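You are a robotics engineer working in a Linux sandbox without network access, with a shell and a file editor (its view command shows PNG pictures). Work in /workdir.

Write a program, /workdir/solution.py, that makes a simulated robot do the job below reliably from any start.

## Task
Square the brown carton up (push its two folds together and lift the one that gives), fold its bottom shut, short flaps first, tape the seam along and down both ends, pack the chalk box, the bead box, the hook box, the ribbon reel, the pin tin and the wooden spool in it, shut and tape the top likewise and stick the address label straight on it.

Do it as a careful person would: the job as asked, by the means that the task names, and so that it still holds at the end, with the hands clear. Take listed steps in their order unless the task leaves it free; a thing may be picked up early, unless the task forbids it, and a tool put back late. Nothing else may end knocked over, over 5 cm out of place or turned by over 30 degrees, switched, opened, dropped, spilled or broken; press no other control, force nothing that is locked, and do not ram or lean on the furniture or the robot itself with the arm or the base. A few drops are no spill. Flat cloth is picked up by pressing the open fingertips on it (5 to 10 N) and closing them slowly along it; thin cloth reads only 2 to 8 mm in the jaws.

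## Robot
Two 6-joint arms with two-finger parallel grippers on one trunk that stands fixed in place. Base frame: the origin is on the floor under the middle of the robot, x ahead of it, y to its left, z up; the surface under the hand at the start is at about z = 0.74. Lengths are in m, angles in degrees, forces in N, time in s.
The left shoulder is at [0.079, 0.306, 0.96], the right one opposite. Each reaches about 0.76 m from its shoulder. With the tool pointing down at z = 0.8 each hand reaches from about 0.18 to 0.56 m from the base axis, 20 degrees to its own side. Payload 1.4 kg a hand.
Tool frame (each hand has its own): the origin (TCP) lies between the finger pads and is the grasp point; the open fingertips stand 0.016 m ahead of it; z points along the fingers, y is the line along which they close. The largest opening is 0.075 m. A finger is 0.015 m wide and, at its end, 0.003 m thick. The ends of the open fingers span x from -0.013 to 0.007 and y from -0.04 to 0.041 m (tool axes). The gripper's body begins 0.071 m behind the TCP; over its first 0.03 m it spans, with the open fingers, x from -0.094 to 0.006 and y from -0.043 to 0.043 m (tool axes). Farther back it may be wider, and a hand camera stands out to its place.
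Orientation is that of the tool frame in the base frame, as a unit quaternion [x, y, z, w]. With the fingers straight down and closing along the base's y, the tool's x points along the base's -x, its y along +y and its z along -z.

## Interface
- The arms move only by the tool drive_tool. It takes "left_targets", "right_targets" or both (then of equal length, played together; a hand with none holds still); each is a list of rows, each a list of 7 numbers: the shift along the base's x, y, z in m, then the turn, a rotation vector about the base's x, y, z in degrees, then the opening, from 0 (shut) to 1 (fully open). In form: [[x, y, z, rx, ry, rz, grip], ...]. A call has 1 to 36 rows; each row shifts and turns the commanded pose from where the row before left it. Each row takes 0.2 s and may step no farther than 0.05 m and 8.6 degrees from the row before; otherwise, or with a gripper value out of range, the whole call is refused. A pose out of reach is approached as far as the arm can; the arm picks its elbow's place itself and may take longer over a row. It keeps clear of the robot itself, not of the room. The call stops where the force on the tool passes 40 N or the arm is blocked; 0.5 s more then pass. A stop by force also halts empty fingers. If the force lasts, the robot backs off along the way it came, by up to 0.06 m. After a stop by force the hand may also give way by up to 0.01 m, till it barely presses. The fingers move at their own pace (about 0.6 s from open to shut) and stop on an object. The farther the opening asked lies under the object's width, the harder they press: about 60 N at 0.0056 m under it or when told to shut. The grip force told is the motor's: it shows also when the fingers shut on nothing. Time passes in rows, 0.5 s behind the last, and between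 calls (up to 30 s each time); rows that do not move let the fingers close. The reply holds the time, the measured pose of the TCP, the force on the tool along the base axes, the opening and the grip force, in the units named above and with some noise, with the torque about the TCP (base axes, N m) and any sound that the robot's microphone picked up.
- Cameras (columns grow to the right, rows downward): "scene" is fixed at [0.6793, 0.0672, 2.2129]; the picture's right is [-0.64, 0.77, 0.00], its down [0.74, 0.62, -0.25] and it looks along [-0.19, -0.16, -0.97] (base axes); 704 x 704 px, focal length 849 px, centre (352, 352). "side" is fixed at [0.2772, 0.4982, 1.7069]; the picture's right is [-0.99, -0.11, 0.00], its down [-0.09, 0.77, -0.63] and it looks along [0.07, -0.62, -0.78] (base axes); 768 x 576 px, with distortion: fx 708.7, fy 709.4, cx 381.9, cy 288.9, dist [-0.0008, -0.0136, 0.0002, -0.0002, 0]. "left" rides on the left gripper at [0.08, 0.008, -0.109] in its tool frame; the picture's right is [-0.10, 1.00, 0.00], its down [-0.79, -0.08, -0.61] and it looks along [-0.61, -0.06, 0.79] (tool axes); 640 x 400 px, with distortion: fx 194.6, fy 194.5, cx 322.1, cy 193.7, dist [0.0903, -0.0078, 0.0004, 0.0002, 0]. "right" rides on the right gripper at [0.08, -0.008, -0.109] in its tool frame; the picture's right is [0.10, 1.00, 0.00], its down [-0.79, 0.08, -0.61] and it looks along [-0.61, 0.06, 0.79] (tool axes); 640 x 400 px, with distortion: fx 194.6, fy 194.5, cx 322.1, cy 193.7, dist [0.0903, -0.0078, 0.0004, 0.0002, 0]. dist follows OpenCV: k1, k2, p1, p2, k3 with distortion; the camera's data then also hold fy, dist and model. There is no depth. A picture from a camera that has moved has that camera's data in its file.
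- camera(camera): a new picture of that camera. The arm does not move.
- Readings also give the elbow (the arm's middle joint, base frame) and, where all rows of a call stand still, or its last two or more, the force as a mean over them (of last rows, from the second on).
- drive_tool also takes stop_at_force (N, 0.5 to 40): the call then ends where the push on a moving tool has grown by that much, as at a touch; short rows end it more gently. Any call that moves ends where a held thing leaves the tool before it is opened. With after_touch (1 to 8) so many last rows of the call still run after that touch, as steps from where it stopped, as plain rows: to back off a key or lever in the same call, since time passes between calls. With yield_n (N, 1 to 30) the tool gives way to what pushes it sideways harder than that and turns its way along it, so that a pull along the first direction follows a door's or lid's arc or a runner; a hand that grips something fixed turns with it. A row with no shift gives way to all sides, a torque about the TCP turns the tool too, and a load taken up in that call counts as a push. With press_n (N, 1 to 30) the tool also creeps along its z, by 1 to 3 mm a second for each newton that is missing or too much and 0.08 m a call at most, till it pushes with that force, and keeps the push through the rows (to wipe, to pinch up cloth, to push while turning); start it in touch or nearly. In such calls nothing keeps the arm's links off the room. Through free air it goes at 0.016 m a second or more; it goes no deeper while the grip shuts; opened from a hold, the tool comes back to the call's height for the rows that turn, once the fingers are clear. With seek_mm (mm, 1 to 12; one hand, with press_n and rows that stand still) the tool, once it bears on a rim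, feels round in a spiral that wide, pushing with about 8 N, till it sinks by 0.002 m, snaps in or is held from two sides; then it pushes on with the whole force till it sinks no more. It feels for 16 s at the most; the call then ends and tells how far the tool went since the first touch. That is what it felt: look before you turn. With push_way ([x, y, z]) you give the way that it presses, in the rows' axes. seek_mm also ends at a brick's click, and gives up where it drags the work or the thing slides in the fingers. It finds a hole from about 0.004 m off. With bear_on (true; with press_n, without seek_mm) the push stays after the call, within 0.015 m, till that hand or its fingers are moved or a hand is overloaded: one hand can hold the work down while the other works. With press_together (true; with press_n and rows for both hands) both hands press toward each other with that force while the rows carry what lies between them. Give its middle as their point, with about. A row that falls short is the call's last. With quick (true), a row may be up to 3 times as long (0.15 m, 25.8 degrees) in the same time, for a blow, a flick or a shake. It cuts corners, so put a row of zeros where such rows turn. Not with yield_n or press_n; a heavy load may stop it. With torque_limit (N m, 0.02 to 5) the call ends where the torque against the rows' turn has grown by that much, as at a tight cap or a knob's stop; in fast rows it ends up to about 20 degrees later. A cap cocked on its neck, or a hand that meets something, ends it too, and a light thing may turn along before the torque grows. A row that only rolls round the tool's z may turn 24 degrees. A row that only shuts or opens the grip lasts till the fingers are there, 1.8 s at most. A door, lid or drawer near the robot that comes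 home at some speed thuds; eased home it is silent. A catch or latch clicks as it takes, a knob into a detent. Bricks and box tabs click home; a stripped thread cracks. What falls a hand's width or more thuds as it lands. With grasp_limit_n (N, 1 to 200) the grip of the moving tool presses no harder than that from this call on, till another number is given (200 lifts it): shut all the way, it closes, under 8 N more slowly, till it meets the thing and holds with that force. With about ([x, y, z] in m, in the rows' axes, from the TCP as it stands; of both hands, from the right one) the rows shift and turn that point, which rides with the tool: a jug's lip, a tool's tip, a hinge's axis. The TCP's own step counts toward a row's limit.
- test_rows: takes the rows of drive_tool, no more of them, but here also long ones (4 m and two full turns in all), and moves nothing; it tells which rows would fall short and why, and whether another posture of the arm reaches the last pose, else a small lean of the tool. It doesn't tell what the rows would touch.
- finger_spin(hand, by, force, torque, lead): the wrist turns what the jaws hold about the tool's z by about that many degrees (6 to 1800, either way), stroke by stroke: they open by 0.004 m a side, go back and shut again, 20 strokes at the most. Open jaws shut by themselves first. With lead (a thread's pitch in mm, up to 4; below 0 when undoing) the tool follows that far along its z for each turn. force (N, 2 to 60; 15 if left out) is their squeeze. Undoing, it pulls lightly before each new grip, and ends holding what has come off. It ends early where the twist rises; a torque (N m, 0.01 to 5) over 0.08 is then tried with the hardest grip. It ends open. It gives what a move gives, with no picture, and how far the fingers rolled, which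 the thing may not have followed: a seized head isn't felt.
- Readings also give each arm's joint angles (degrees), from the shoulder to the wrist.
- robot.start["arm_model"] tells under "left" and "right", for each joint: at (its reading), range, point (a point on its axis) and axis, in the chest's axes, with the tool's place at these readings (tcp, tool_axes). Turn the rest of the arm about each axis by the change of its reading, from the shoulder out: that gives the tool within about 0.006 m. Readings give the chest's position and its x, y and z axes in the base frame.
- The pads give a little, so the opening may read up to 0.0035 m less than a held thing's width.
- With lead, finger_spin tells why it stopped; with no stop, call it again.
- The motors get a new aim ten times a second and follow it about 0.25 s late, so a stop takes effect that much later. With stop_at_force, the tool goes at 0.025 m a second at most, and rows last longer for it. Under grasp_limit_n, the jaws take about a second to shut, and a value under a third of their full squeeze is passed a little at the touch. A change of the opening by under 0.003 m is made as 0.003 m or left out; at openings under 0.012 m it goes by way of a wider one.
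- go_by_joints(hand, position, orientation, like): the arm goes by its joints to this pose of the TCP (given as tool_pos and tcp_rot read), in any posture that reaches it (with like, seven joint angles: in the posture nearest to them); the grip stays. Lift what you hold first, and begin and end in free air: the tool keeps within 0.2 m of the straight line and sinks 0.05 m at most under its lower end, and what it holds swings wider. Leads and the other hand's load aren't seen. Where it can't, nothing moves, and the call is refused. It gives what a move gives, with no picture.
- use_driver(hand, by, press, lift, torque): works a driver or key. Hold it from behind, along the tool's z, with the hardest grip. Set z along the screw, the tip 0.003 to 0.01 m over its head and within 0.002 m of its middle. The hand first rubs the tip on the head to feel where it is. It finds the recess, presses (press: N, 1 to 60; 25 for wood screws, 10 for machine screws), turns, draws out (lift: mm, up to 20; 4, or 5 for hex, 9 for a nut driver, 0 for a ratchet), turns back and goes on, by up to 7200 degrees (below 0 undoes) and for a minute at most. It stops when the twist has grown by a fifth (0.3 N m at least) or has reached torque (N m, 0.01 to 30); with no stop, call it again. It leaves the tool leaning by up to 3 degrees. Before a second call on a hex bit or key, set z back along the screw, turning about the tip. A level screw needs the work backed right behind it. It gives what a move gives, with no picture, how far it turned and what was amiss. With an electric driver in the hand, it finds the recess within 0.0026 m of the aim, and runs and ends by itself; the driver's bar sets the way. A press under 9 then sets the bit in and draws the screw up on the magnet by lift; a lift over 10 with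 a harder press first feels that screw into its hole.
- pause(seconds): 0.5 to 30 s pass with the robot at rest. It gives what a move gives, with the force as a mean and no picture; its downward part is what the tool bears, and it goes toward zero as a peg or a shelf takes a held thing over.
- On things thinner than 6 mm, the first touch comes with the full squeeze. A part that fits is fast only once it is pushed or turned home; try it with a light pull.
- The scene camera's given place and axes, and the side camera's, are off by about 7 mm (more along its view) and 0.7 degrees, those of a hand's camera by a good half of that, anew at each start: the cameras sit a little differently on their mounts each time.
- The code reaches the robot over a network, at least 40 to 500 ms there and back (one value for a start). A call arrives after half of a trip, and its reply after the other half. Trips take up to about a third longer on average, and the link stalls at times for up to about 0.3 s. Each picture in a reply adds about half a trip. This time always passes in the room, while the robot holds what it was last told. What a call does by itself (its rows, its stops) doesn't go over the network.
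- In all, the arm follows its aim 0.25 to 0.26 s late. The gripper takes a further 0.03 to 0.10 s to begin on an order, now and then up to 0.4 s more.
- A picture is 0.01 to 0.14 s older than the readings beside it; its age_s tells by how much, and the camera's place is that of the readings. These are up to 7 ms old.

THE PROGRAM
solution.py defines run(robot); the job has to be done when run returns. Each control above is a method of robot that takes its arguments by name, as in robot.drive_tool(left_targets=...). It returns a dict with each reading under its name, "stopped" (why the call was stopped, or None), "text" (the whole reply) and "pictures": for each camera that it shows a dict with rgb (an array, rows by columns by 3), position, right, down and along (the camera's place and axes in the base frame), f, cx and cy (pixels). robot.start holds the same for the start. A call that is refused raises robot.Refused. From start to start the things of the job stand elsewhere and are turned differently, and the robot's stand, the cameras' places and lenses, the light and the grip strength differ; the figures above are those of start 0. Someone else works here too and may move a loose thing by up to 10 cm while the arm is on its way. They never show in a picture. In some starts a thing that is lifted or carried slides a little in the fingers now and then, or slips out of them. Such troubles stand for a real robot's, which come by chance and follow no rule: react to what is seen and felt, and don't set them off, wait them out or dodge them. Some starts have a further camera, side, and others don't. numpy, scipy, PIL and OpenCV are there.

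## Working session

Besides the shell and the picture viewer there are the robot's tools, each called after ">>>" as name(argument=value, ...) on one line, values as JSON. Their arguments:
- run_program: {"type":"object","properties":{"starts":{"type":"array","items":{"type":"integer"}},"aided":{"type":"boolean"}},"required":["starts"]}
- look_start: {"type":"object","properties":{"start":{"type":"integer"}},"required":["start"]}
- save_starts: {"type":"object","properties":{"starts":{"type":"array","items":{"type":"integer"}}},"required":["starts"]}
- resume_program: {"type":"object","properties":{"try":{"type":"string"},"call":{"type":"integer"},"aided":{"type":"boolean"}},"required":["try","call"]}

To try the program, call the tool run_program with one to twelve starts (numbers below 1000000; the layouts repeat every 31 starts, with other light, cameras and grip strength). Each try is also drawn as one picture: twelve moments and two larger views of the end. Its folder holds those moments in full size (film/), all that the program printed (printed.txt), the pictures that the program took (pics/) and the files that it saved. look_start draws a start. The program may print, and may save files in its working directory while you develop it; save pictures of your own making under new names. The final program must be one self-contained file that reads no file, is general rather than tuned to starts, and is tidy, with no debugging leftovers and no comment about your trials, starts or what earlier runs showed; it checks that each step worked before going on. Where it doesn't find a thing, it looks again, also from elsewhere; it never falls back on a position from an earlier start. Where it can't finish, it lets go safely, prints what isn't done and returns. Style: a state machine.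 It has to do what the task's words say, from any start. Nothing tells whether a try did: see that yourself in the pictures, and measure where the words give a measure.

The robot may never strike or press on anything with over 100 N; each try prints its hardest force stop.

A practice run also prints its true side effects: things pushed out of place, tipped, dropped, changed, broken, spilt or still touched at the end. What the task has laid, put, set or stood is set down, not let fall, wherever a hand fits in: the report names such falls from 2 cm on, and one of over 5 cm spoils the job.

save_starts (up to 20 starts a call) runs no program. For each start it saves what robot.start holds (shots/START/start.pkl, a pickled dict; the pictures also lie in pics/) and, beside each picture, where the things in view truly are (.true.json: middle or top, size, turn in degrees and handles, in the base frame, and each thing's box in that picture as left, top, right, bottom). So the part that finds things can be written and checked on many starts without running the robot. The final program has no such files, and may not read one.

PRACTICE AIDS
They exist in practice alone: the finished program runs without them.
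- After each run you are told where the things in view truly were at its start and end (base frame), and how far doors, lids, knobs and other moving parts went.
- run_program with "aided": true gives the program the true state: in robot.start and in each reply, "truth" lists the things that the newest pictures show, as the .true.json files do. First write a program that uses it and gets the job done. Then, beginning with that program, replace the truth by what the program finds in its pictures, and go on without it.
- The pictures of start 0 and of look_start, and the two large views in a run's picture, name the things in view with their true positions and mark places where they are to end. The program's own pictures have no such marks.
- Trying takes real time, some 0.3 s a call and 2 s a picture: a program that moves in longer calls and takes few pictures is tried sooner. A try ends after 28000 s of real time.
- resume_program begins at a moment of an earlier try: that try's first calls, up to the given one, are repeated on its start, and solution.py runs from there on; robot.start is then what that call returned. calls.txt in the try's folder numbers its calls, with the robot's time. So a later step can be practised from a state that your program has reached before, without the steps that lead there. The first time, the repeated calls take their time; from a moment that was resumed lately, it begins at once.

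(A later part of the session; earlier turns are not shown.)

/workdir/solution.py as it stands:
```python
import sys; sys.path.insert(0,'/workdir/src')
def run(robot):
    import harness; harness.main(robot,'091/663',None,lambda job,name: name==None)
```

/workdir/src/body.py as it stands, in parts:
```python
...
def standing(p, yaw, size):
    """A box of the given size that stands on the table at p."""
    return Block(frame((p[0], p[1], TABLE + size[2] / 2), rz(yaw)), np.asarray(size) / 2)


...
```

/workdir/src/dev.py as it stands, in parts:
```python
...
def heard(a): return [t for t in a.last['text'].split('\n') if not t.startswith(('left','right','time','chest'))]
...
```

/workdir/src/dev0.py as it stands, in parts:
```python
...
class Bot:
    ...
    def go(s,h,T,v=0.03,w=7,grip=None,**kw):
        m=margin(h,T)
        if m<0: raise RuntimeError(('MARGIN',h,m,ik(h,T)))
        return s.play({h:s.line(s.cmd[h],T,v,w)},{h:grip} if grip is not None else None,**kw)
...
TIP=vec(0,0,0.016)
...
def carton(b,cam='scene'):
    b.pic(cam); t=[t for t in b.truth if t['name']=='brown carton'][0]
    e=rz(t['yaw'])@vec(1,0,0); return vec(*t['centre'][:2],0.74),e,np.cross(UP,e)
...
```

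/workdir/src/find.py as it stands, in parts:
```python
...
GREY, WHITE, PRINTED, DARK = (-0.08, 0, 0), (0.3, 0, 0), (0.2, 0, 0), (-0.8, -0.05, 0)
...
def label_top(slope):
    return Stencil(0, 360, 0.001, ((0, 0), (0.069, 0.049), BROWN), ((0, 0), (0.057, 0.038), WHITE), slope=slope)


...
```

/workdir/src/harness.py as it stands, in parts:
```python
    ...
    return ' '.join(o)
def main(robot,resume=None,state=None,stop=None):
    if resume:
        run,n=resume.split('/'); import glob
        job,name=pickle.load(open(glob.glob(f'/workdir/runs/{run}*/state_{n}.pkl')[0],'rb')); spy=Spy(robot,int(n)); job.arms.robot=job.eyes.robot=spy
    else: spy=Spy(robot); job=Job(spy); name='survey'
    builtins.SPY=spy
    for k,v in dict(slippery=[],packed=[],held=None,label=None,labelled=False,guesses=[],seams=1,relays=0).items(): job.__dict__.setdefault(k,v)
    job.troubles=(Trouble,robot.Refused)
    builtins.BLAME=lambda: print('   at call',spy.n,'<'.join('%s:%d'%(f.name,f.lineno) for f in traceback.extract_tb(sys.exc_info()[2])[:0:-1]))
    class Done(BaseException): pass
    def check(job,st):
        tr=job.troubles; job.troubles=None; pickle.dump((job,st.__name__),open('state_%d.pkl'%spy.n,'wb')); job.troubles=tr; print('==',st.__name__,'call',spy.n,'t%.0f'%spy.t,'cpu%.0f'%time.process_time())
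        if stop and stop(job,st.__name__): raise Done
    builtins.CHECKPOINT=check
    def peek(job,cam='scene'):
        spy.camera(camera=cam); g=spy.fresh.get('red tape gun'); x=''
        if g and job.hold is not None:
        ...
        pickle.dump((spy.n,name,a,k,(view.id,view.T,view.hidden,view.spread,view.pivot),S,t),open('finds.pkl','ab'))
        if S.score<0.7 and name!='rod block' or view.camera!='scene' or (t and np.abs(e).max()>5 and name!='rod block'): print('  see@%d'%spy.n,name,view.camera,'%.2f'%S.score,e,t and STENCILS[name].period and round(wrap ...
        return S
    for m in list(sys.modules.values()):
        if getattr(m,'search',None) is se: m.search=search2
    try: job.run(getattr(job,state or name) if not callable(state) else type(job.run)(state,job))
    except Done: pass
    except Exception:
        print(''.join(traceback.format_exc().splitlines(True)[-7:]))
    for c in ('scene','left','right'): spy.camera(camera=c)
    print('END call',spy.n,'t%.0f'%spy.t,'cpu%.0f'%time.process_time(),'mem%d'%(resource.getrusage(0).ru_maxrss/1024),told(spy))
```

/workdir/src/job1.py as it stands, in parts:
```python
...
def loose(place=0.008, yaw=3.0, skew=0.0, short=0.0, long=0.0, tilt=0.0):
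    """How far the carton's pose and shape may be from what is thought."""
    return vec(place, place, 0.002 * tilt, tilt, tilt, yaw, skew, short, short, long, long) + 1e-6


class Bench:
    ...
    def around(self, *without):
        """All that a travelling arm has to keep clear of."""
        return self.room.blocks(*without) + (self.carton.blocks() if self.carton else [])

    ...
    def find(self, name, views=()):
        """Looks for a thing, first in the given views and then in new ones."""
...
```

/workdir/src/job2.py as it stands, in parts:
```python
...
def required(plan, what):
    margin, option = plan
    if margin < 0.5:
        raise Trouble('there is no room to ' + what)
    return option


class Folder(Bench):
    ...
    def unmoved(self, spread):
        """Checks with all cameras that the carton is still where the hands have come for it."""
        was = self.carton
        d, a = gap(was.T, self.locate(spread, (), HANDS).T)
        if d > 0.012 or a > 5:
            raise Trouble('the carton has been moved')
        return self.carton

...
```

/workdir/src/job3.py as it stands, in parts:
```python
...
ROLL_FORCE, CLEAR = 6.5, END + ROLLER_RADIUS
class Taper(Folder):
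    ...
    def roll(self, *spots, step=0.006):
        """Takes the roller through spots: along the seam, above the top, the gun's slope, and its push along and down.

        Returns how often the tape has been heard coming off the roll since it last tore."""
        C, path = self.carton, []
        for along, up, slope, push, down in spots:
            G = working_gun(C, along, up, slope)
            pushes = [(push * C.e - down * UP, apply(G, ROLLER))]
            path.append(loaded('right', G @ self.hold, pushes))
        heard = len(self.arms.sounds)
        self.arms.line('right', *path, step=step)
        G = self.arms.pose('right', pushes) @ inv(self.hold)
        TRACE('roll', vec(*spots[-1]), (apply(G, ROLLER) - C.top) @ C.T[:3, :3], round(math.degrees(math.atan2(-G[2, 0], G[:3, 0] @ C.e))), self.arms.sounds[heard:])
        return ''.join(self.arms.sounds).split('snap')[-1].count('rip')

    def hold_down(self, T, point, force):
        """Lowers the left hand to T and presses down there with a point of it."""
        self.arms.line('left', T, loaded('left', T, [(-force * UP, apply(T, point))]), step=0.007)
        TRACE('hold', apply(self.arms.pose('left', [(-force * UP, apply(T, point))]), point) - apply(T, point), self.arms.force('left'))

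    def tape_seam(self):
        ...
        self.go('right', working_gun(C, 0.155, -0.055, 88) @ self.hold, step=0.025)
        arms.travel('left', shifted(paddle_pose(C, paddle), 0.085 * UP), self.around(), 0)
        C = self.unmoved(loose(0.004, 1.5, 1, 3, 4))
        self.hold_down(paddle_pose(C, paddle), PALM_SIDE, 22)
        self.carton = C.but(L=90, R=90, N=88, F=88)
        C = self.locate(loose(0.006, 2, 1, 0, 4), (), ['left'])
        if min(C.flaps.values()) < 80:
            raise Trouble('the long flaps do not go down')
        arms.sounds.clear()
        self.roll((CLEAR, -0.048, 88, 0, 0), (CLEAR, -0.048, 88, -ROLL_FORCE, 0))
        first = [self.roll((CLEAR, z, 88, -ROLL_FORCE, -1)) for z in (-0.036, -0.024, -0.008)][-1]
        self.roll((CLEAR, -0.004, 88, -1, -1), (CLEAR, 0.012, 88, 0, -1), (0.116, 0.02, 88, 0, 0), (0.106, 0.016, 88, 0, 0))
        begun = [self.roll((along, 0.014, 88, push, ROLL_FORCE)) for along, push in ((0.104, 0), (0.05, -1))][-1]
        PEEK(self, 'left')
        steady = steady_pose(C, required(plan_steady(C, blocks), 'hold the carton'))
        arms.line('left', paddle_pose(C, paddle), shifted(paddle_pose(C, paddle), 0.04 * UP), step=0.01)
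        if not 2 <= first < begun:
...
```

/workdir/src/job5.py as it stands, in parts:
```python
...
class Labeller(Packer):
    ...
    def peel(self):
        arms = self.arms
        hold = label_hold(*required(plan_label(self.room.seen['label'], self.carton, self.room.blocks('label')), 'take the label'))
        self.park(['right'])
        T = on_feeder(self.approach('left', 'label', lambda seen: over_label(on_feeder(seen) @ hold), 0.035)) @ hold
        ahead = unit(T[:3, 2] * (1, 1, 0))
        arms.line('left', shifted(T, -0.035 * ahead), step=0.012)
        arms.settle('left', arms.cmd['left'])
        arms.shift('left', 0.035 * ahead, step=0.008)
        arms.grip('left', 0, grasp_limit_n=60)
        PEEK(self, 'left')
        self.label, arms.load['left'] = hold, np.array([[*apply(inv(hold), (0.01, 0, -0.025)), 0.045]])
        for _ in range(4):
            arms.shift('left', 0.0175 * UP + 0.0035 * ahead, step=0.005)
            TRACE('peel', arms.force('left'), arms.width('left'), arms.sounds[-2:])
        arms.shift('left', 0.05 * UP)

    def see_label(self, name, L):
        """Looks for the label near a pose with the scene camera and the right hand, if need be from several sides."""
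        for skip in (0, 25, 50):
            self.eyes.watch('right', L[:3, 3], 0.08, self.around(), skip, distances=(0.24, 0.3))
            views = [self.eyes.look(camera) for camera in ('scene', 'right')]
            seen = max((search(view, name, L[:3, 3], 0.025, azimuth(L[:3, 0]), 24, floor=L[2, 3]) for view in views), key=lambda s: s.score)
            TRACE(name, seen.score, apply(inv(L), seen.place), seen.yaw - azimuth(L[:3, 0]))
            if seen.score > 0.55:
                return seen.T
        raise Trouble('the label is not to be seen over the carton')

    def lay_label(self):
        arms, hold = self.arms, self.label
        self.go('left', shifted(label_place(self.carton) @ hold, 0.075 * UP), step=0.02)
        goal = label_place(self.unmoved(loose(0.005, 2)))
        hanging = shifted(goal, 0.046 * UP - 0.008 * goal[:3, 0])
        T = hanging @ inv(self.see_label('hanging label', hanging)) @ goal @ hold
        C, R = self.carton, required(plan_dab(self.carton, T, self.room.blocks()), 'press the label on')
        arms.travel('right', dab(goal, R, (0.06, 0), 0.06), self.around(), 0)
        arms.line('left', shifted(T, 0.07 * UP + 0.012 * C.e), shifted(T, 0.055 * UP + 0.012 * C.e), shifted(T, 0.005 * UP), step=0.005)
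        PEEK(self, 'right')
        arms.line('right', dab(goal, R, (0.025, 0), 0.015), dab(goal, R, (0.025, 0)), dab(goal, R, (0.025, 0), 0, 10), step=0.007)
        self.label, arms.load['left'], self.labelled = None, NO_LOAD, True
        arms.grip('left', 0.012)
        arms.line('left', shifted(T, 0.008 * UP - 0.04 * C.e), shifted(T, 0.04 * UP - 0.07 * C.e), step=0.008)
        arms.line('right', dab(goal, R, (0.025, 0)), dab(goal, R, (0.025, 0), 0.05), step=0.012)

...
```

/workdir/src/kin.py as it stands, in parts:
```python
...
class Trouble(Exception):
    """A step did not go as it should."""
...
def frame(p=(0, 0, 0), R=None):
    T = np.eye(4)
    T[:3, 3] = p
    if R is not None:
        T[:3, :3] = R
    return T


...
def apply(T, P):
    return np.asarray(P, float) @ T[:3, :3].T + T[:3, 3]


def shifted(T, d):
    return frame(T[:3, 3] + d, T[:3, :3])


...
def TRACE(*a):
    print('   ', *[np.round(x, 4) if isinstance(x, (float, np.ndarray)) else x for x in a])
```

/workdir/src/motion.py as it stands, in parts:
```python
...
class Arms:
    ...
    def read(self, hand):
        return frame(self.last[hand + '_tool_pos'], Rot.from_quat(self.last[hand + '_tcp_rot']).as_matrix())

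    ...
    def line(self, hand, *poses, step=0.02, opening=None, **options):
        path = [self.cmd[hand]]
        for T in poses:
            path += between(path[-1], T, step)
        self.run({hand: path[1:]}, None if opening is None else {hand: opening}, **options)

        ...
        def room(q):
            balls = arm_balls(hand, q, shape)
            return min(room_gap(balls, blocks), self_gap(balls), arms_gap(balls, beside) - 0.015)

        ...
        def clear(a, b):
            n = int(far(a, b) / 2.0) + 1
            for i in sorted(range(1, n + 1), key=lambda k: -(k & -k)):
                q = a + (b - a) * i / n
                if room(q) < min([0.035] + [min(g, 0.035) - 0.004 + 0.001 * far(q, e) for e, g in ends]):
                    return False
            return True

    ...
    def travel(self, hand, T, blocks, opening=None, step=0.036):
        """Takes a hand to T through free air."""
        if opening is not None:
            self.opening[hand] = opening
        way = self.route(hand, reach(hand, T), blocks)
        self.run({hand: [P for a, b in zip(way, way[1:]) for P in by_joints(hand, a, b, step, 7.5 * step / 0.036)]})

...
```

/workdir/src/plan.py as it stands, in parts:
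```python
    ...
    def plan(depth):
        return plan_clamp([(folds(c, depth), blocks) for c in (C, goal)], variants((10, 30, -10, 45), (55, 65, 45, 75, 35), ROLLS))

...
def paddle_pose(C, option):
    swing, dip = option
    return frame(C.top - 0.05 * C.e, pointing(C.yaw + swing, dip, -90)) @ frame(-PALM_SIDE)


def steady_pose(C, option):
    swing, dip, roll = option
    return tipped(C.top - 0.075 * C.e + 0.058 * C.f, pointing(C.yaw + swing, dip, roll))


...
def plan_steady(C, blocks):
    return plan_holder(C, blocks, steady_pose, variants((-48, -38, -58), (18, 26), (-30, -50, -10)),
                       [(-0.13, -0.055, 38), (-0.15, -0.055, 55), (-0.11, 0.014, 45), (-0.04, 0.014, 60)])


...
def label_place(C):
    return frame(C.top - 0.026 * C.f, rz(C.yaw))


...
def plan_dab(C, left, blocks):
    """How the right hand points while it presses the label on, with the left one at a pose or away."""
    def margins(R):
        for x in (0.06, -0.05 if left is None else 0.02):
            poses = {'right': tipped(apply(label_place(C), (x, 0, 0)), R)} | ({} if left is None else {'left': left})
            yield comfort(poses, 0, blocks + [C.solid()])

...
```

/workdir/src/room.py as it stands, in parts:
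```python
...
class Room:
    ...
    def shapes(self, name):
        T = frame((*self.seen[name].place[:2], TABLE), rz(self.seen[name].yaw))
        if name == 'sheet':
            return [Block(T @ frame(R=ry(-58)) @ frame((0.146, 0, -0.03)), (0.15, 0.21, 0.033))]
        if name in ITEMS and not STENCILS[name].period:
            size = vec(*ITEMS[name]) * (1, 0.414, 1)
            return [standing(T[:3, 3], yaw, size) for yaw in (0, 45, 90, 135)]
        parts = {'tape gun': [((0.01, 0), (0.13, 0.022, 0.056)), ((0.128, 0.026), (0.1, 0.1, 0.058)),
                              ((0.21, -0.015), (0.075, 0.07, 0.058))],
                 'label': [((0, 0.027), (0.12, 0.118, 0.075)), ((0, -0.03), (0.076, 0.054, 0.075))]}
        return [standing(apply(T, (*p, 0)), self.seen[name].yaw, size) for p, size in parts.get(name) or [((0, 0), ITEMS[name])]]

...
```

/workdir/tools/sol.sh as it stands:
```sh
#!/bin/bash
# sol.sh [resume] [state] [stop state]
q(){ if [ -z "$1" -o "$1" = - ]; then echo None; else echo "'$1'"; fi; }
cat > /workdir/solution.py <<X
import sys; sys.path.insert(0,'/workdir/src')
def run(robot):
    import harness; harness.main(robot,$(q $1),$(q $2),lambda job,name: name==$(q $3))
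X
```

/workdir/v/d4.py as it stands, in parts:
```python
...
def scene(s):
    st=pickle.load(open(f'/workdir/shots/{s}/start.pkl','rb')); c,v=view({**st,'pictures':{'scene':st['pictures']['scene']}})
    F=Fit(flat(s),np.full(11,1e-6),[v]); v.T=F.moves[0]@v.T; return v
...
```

View /workdir/v/a.png

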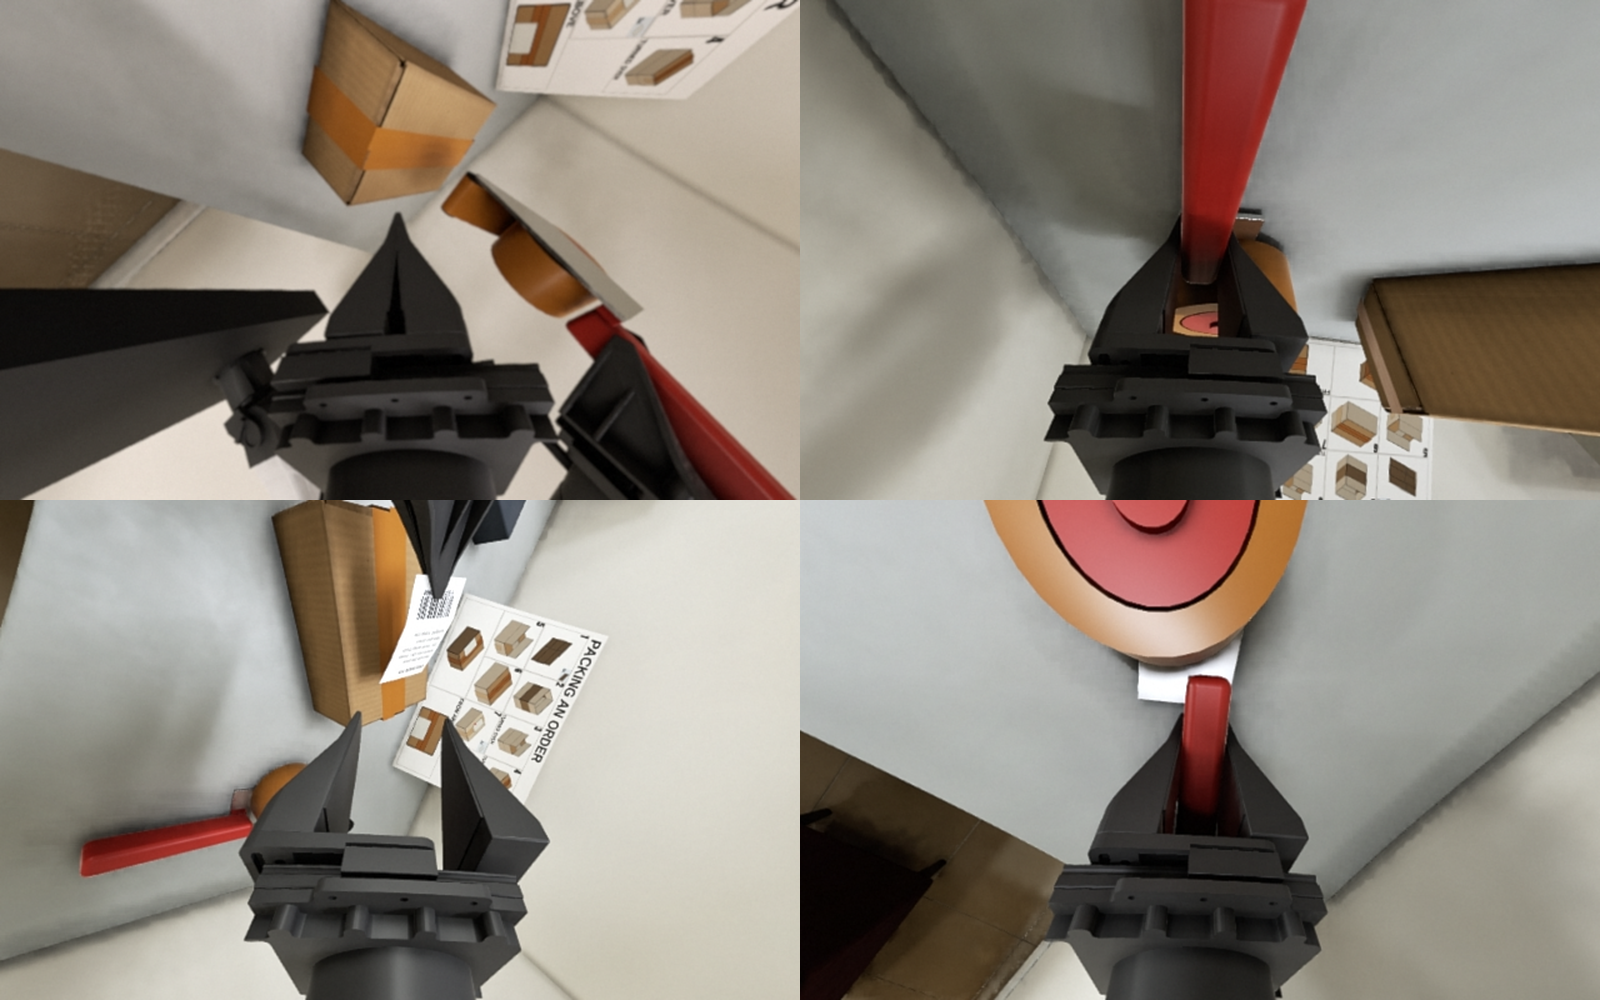

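```bash
cd /workdir; python3 - <<'E'
p='src/job3.py'; s=open(p).read()
s=s.replace('''        """Takes the roller through spots: along the seam, above the top, the gun's slope, and its push along and down.

        Returns how often the tape has been heard coming off the roll since it last tore."""''','''        """Takes the roller through spots: along the seam, above the top, the gun's slope, and its push along and down."""''')
s=s.replace("        return ''.join(self.arms.sounds).split('snap')[-1].count('rip')\n",'''
    def strips(self):
        """For each strip of tape since this was last asked, how often it was heard coming off the roll."""
        heard, self.arms.sounds = ''.join(self.arms.sounds), []
        return [part.count('rip') for part in heard.split('snap')]
''')
old=s[s.index("        arms.sounds.clear()"):]
new='''        self.strips()
        self.roll((CLEAR, -0.046, 88, 0, 0), (CLEAR, -0.046, 88, -ROLL_FORCE, 0))
        for up in (-0.036, -0.024, -0.008):
            self.roll((CLEAR, up, 88, -ROLL_FORCE, -1))
        first = self.strips()
        self.roll((CLEAR, -0.004, 88, -1, -1), (CLEAR, 0.012, 88, 0, -1), (0.112, 0.02, 88, 0, 0), (0.098, 0.016, 88, 0, 0))
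        for along, push in ((0.096, 0), (0.05, -1)):
            self.roll((along, 0.014, 88, push, ROLL_FORCE))
        begun = self.strips()
        PEEK(self, 'left')
        steady = steady_pose(C, required(plan_steady(C, blocks), 'hold the carton'))
        arms.line('left', paddle_pose(C, paddle), shifted(paddle_pose(C, paddle), 0.04 * UP), step=0.01)
        if first[-1] < 2 or len(begun) > 1 or not begun[0]:
            raise Trouble('the tape has not taken hold')
        arms.travel('left', shifted(steady, 0.035 * UP), self.around())
        self.hold_down(shifted(steady, 0.004 * UP), TIP, 16)
        for along, slope in ((0, 78), (-0.04, 60), (-0.075, 52), (-0.104, 46)):
            self.roll((along, 0.014, slope, -1, ROLL_FORCE))
        top = self.strips()
        PEEK(self)
        self.roll((-0.106, 0.014, 45, -1, 0), (-CLEAR - 0.004, 0.012, 40, -1, 0), (-CLEAR - 0.004, -0.012, 38, 0, 1))
        for up in (-0.012, -0.022, -0.032, -0.042):
            self.roll((-CLEAR, up, 38, ROLL_FORCE, 1))
        last = self.strips()
        PEEK(self, 'left')
        self.roll((-CLEAR, -0.042, 38, 1, 1), (-CLEAR, -0.054, 42, 1, 1))
        for slope in range(46, 75, 4):
            if len(last) == 1 and 'snap' not in arms.sounds:
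                self.roll((-CLEAR, -0.054, slope, 2, 1))
        self.roll((-0.15, -0.05, 60, 0, 0), (-0.16, 0.05, 65, 0, 0), step=0.012)
        self.roll((-0.02, 0.08, 70, 0, 0), step=0.02)
        arms.line('left', steady, shifted(steady, 0.045 * UP), step=0.01)
        TRACE('rips', first, begun, top, last)
        if len(top) > 1 or top[0] < 4 or last[0] < 2:
            raise Trouble('the tape does not run along the whole seam and down both ends')
'''
s=s.replace(old,new); open(p,'w').write(s)

p='src/find.py'; s=open(p).read()
s=s.replace("((0, 0), (0.057, 0.038), WHITE), slope=slope)","((0, 0), (0.057, 0.038), WHITE),\n                   ((-0.033, 0), (0.013, 0.028), GREY), slope=slope)")
open(p,'w').write(s)
p='src/plan.py'; s=open(p).read()
s=s.replace("C.top - 0.026 * C.f","C.top - 0.031 * C.f").replace("else {'left': left})","else {'left': shifted(left, 0.012 * UP)})")
open(p,'w').write(s)
p='src/room.py'; s=open(p).read()
s=s.replace("        return [standing(apply(T, (*p, 0)), self.seen[name].yaw, size)","        parts['feeder'] = parts['label']\n        return [standing(apply(T, (*p, 0)), self.seen[name].yaw, size)")
open(p,'w').write(s)
p='src/job5.py'; s=open(p).read()
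s=s.replace("        for _ in range(4):\n","        self.room.seen['feeder'] = self.room.seen.pop('label')\n        for _ in range(4):\n")
old=s[s.index("        self.go('left', shifted(label_place(self.carton) @ hold"):s.index("        C, R = self.carton, required(plan_dab(self.carton, T")]
new='''        C, sight = self.carton, self.eyes.scene_eye - self.carton.top
        hanging = frame(C.top + 0.046 * sight / sight[2], rz(C.yaw))
        shown = shifted(hanging @ hold, 0.029 * UP + 0.008 * C.e)
        self.go('left', shown, step=0.02)
        goal = label_place(self.unmoved(loose(0.005, 2)))
        T = goal @ inv(self.see_label('hanging label', hanging)) @ hanging @ hold
'''
s=s.replace(old,new).replace("seen.score > 0.55","seen.score > 0.5"); open(p,'w').write(s)
E
tools/sol.sh 092/726
```

```text
(no output)
```

>>> resume_program(try="092_start16", call=726, aided=true)

```text
start 16: the program ran to its end; ended at 1498 s after 42 calls; force stops 0; side effects: none; picture: runs/093_start16/film.png
truly, at the start (base frame, m): brown carton middle [0.431, -0.122, 0.742], turned -86.0 degrees; chalk box middle [0.266, 0.022, 0.752], turned -166.0 degrees; brown carton inside top [0.387, -0.125, 0.818], turned -86.0 degrees; bead box middle [0.279, 0.111, 0.757], turned 15.0 degrees; hook box middle [0.496, 0.079, 0.75], turned 34.0 degrees; ribbon reel middle [0.31, 0.235, 0.754], turned 18.0 degrees; pin tin middle [0.382, 0.17, 0.753], turned -86.0 degrees; wooden spool middle [0.418, 0.228, 0.76], turned -174.0 degrees; address label middle [0.594, 0.14, 0.815], turned -86.0 degrees; brown carton left bottom flap middle [0.344, -0.093, 0.748], turned to 0.0 degrees (shut 90.0, open 0.0); brown carton front bottom flap middle [0.343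, -0.128, 0.742], turned to 0.0 degrees (shut 90.0, open 0.0); spool rod middle [0.377, 0.305, 0.794], turned -86.0 degrees; brown carton left wall middle [0.429, -0.087, 0.748], turned to 2.0 degrees (shut 90.0, open 0.0); brown carton back bottom flap middle [0.353, -0.278, 0.751], turned to 0.0 degrees (shut 90.0, open 0.0); cone holder middle [0.284, 0.294, 0.757], turned -86.0 degrees; spool rod middle [0.418, 0.308, 0.794], turned -86.0 degrees
truly, at the end (base frame, m): brown carton middle [0.553, -0.17, 0.792], turned -52.0 degrees; address label middle [0.472, -0.235, 0.845], turned -143.0 degrees; spool rod middle [0.377, 0.305, 0.794], turned -86.0 degrees; cone holder middle [0.276, 0.413, 0.757], turned -86.0 degrees; spool rod middle [0.418, 0.308, 0.794], turned -86.0 degrees; cone holder middle [0.272, 0.473, 0.757], turned -86.0 degrees; cone holder middle [0.28, 0.354, 0.757], turned -86.0 degrees; spool rod middle [0.46, 0.311, 0.794], turned -86.0 degrees; cone holder middle [0.284, 0.294, 0.757], turned -86.0 degrees; thread guide bar middle [0.357, 0.519, 0.746], turned -86.0 degrees; felt pad middle [0.266, 0.549, 0.744], turned -86.0 degrees; spool rod middle [0.502, 0.314, 0.794], turned -86.0 degrees; thread mast middle [0.558, 0.318, 0.85], turned -86.0 degrees; rod block middle [0.471, 0.312, 0.754], turned -86.0 degrees; brown carton back top flap middle [0.464, -0.244, 0.843], turned to 90.3 degrees (shut 90.0, open 0.0); thread stand base middle [0.47, 0.547, 0.756], turned -86.0 degrees
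truly, parts that move: brown carton left bottom flap turns from 90 (shut) to 0 (open) degrees: 0 at the start, 0 to 89.7 on the way, 89.7 at the end; brown carton front bottom flap turns from 90 (shut) to 0 (open) degrees: 0 at the start, 0 to 90 on the way, 90 at the end; brown carton left wall turns from 90 (shut) to 0 (open) degrees: 2 at the start, 2 to 88.2 on the way, 88.2 at the end; brown carton back bottom flap turns from 90 (shut) to 0 (open) degrees: 0 at the start, 0 to 90 on the way, 90 at the end; brown carton left top flap turns from 90 (shut) to 0 (open) degrees: 88 at the start, 88 to 90.2 on the way, 90 at the end; brown carton front top flap turns from 90 (shut) to 0 (open) degrees: 43 at the start, 43 to 90.3 on the way, 90.3 at the end; brown carton back top flap turns from 90 (shut) to 0 (open) degrees: 42.4 at the start, 42.4 to 90.3 on the way, 90.3 at the end; brown carton back wall turns from 90 (shut) to 0 (open) degrees: 91.8 at the start, 91.8 to 91.8 on the way, 91.8 at the end
== stick_label call 726 t0 cpu0
  see@728 label left 0.90 [-1 -1] 1
  peek@732 [1 1 2] y-52.0 t90 sk88 bT90 fB90 fT90 lT90 
    peel [ 1.3 -0.8 -1.9] 0.0002 ['rip', 'snap']
    peel [-0.4  0.6 -1. ] 0.0002 ['rip', 'snap']
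    peel [-0.7  0.3  0.3] 0.0002 ['rip', 'snap']
    peel [-0.4 -0.7 -1.4] 0.0002 ['rip', 'snap']
  fit@741 slr (0.495 -0.218 -52) sk92 L90 R90 N90 F89 sup0.81 n350 | [1 2 2] y-52.0 t90 sk88 bT90 fB90 fT90 lB90 lT90 rT90
  see@744 hanging label scene 0.61 [-5 -2] 90
  see@744 hanging label right 0.44 [10 -1] 101
    hanging label 0.6136 [0. 0. 0.] -0.7103
  peek@747 [1 2 2] y-52.0 t90 sk88 bT90 fT90 lB90 lT90 rT90 
== smooth_label call 751 t1443 cpu2
  fit@755 sr (0.494 -0.218 -52) sk92 L90 R90 N90 F89 sup0.91 n368 | [0 1 2] y-52.0 t90 sk88 bT90 fT90 lB90 lT90 rT90
  see@757 stuck label right 0.87 [-3 -2] 90
    stuck label 0.8863 [-0.0005  0.0042  0.    ] -0.7103
Done.
END call 768 t1497 cpu2 mem130 [0.553, -0.17, 0.792] y-52.0 t90 bT90
```

```bash
cd /workdir; ls runs/093_start16/pics | grep png | tr '\n' ' '; python3 - <<'E'
from PIL import Image
import glob
d='runs/093_start16/pics/'
R=sorted(glob.glob(d+'*right.png')); S=sorted(glob.glob(d+'*scene.png'))
L=[Image.open(n).crop((120,0,520,250)).resize((800,500),Image.LANCZOS) for n in R[-3:]]+[Image.open(S[-1]).crop((170,225,410,375)).resize((800,500),Image.LANCZOS)]
o=Image.new('RGB',(1600,1000))
for i,a in enumerate(L): o.paste(a,(i%2*800,i//2*500))
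o.save('v/a.png')
E
tail -22 runs/093_start16/log.txt | cut -c1-160
```

```text
797_scene.png 799_left.png 803_left.png 810_scene.png 811_left.png 812_right.png 814_scene.png 815_right.png 818_right.png 825_scene.png 826_right.png 827_scene.png 828_right.png 837_scene.png 838_left.png 839_right.png 734 t1411 peel:23<stick_label:209 L4 [0.5383, 0.1356, 0.8634] F[-0.4, 0.6, -1.0] w0.0002 
735 t1412 peel:23<stick_label:209 L4 [0.5422, 0.1354, 0.881] F[-0.7, 0.3, 0.3] w0.0002 
736 t1414 peel:23<stick_label:209 L4 [0.5453, 0.1356, 0.8992] F[-0.4, -0.7, -1.4] w0.0002 
737 t1415 peel:25<stick_label:209 L3 [0.5466, 0.1368, 0.9493] F[-0.1, 0.2, -2.6] w0.0002 
738 t1421 go:37<lay_label:43 L25 [0.4591, -0.1699, 0.9499] F[-0.5, -0.4, 0.6] w0.0002 
742 t1424 see_label:30<lay_label:45 R6 [0.4251, -0.2532, 1.0588] F[0.8, 0.6, 0.1] w0.0499 
745 t1427 lay_label:47<stick_label:210 R5 [0.5037, -0.2868, 0.9258] F[-2.6, 0.1, -1.1] w0.0000 
746 t1433 lay_label:48<stick_label:210 L23 [0.4238, -0.1965, 0.877] F[0.6, -0.1, 1.4] w0.0002 
748 t1437 lay_label:50<stick_label:210 R15 [0.4823, -0.2592, 0.8624] F[-0.4, -0.5, 16.7] w0.0000 
749 t1438 lay_label:52<stick_label:210 L1 [0.4235, -0.1968, 0.8777] F[0.0, 0.3, -0.3] w0.0122 
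750 t1441 lay_label:53<stick_label:210 L12 [0.3809, -0.1424, 0.9106] F[0.1, -1.3, 0.0] w0.0122 
751 t1443 lay_label:54<stick_label:210 R7 [0.4838, -0.2597, 0.9131] F[-0.7, 0.4, -2.0] w0.0000 
752 t1449 park:30<smooth_label:214 L27 [0.3104, 0.4238, 1.0802] F[-0.8, -0.7, -2.0] w0.0122 
753 t1451 locate:154<smooth_label:215 R5 [0.3712, -0.2937, 1.0145] F[2.1, 0.0, 0.8] w0.0000 
758 t1455 go:37<dab_label:61 R5 [0.4779, -0.241, 0.9066] F[-2.2, -0.2, 0.1] w0.0000 
759 t1463 dab_label:62<smooth_label:216 R36 [0.4865, -0.2612, 0.8658] F[-0.8, -0.9, -0.9] w0.0000 
760 t1471 dab_label:62<smooth_label:216 R36 [0.4746, -0.2932, 0.8637] F[0.5, -0.3, 13.0] w0.0000 
761 t1479 dab_label:62<smooth_label:216 R36 [0.486, -0.21, 0.8701] F[-1.2, -1.5, 0.1] w0.0000 
762 t1487 dab_label:62<smooth_label:216 R36 [0.4417, -0.196, 0.8718] F[2.3, 0.8, 0.1] w0.0000 
763 t1493 dab_label:62<smooth_label:216 R26 [0.4641, -0.1789, 0.8711] F[0.4, 0.2, -0.9] w0.0000 
764 t1494 dab_label:64<smooth_label:216 R2 [0.4633, -0.1778, 0.9116] F[0.0, 1.4, -1.0] w0.0000 
765 t1497 park:30<smooth_label:217 R11 [0.3098, -0.2767, 1.1951] F[0.6, 0.4, -0.2] w0.0000 
```

View /workdir/v/a.png

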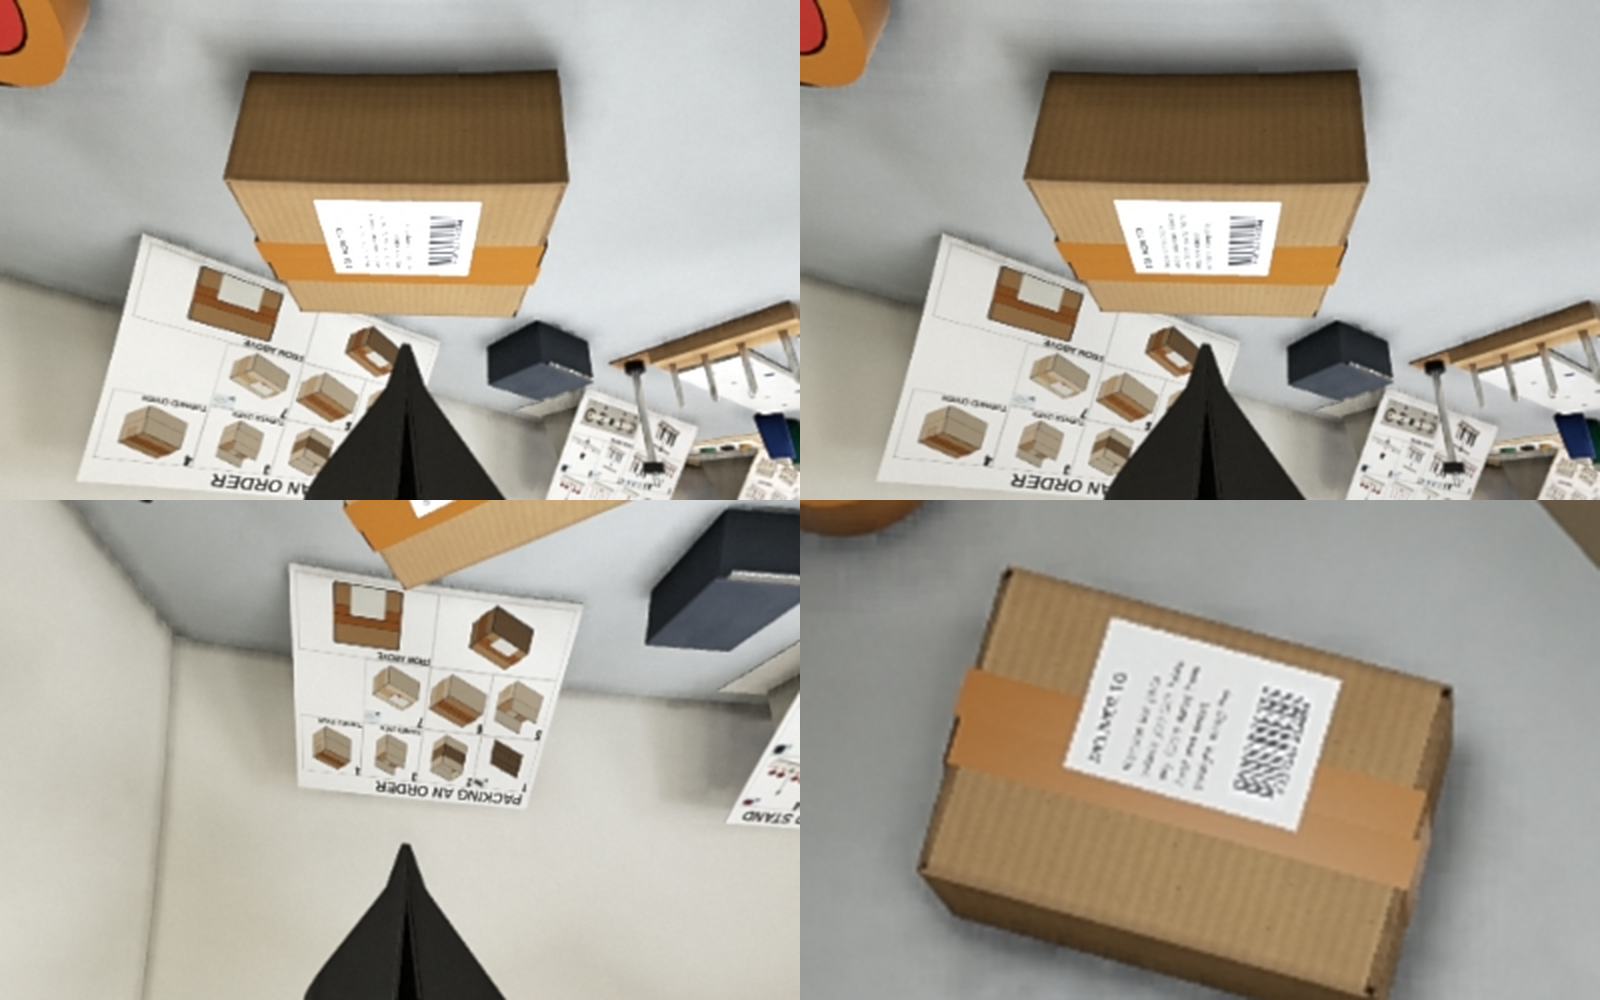

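```bash
cd /workdir; python3 - <<'E'
p='src/harness.py'; s=open(p).read()
s=s.replace("def main(robot,resume=None,state=None,stop=None):\n","""def main(robot,resume=None,state=None,stop=None):
    real=builtins.print
    def quiet(*a,**k):
        t=' '.join(map(str,a)); open('trace.txt','a').write(t+'\\n')
        if t.startswith(('Trouble','Done','Not done','While','CRASH')): real(('@%d '%SPY.n+t.replace('Trouble in ',''))[:700 if t[0]=='C' else 110])
        if t.startswith('END'): real(t[:40])
    builtins.print=quiet
""")
s=s.replace("print(''.join(traceback","print('CRASH',''.join(traceback")
open(p,'w').write(s)
E
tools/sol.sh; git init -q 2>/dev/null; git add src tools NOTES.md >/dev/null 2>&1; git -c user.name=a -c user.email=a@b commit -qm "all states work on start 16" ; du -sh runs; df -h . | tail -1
```

```text
804M	runs
/dev/vda        252G  2.6G   79G   4% /bash: git: command not found
```

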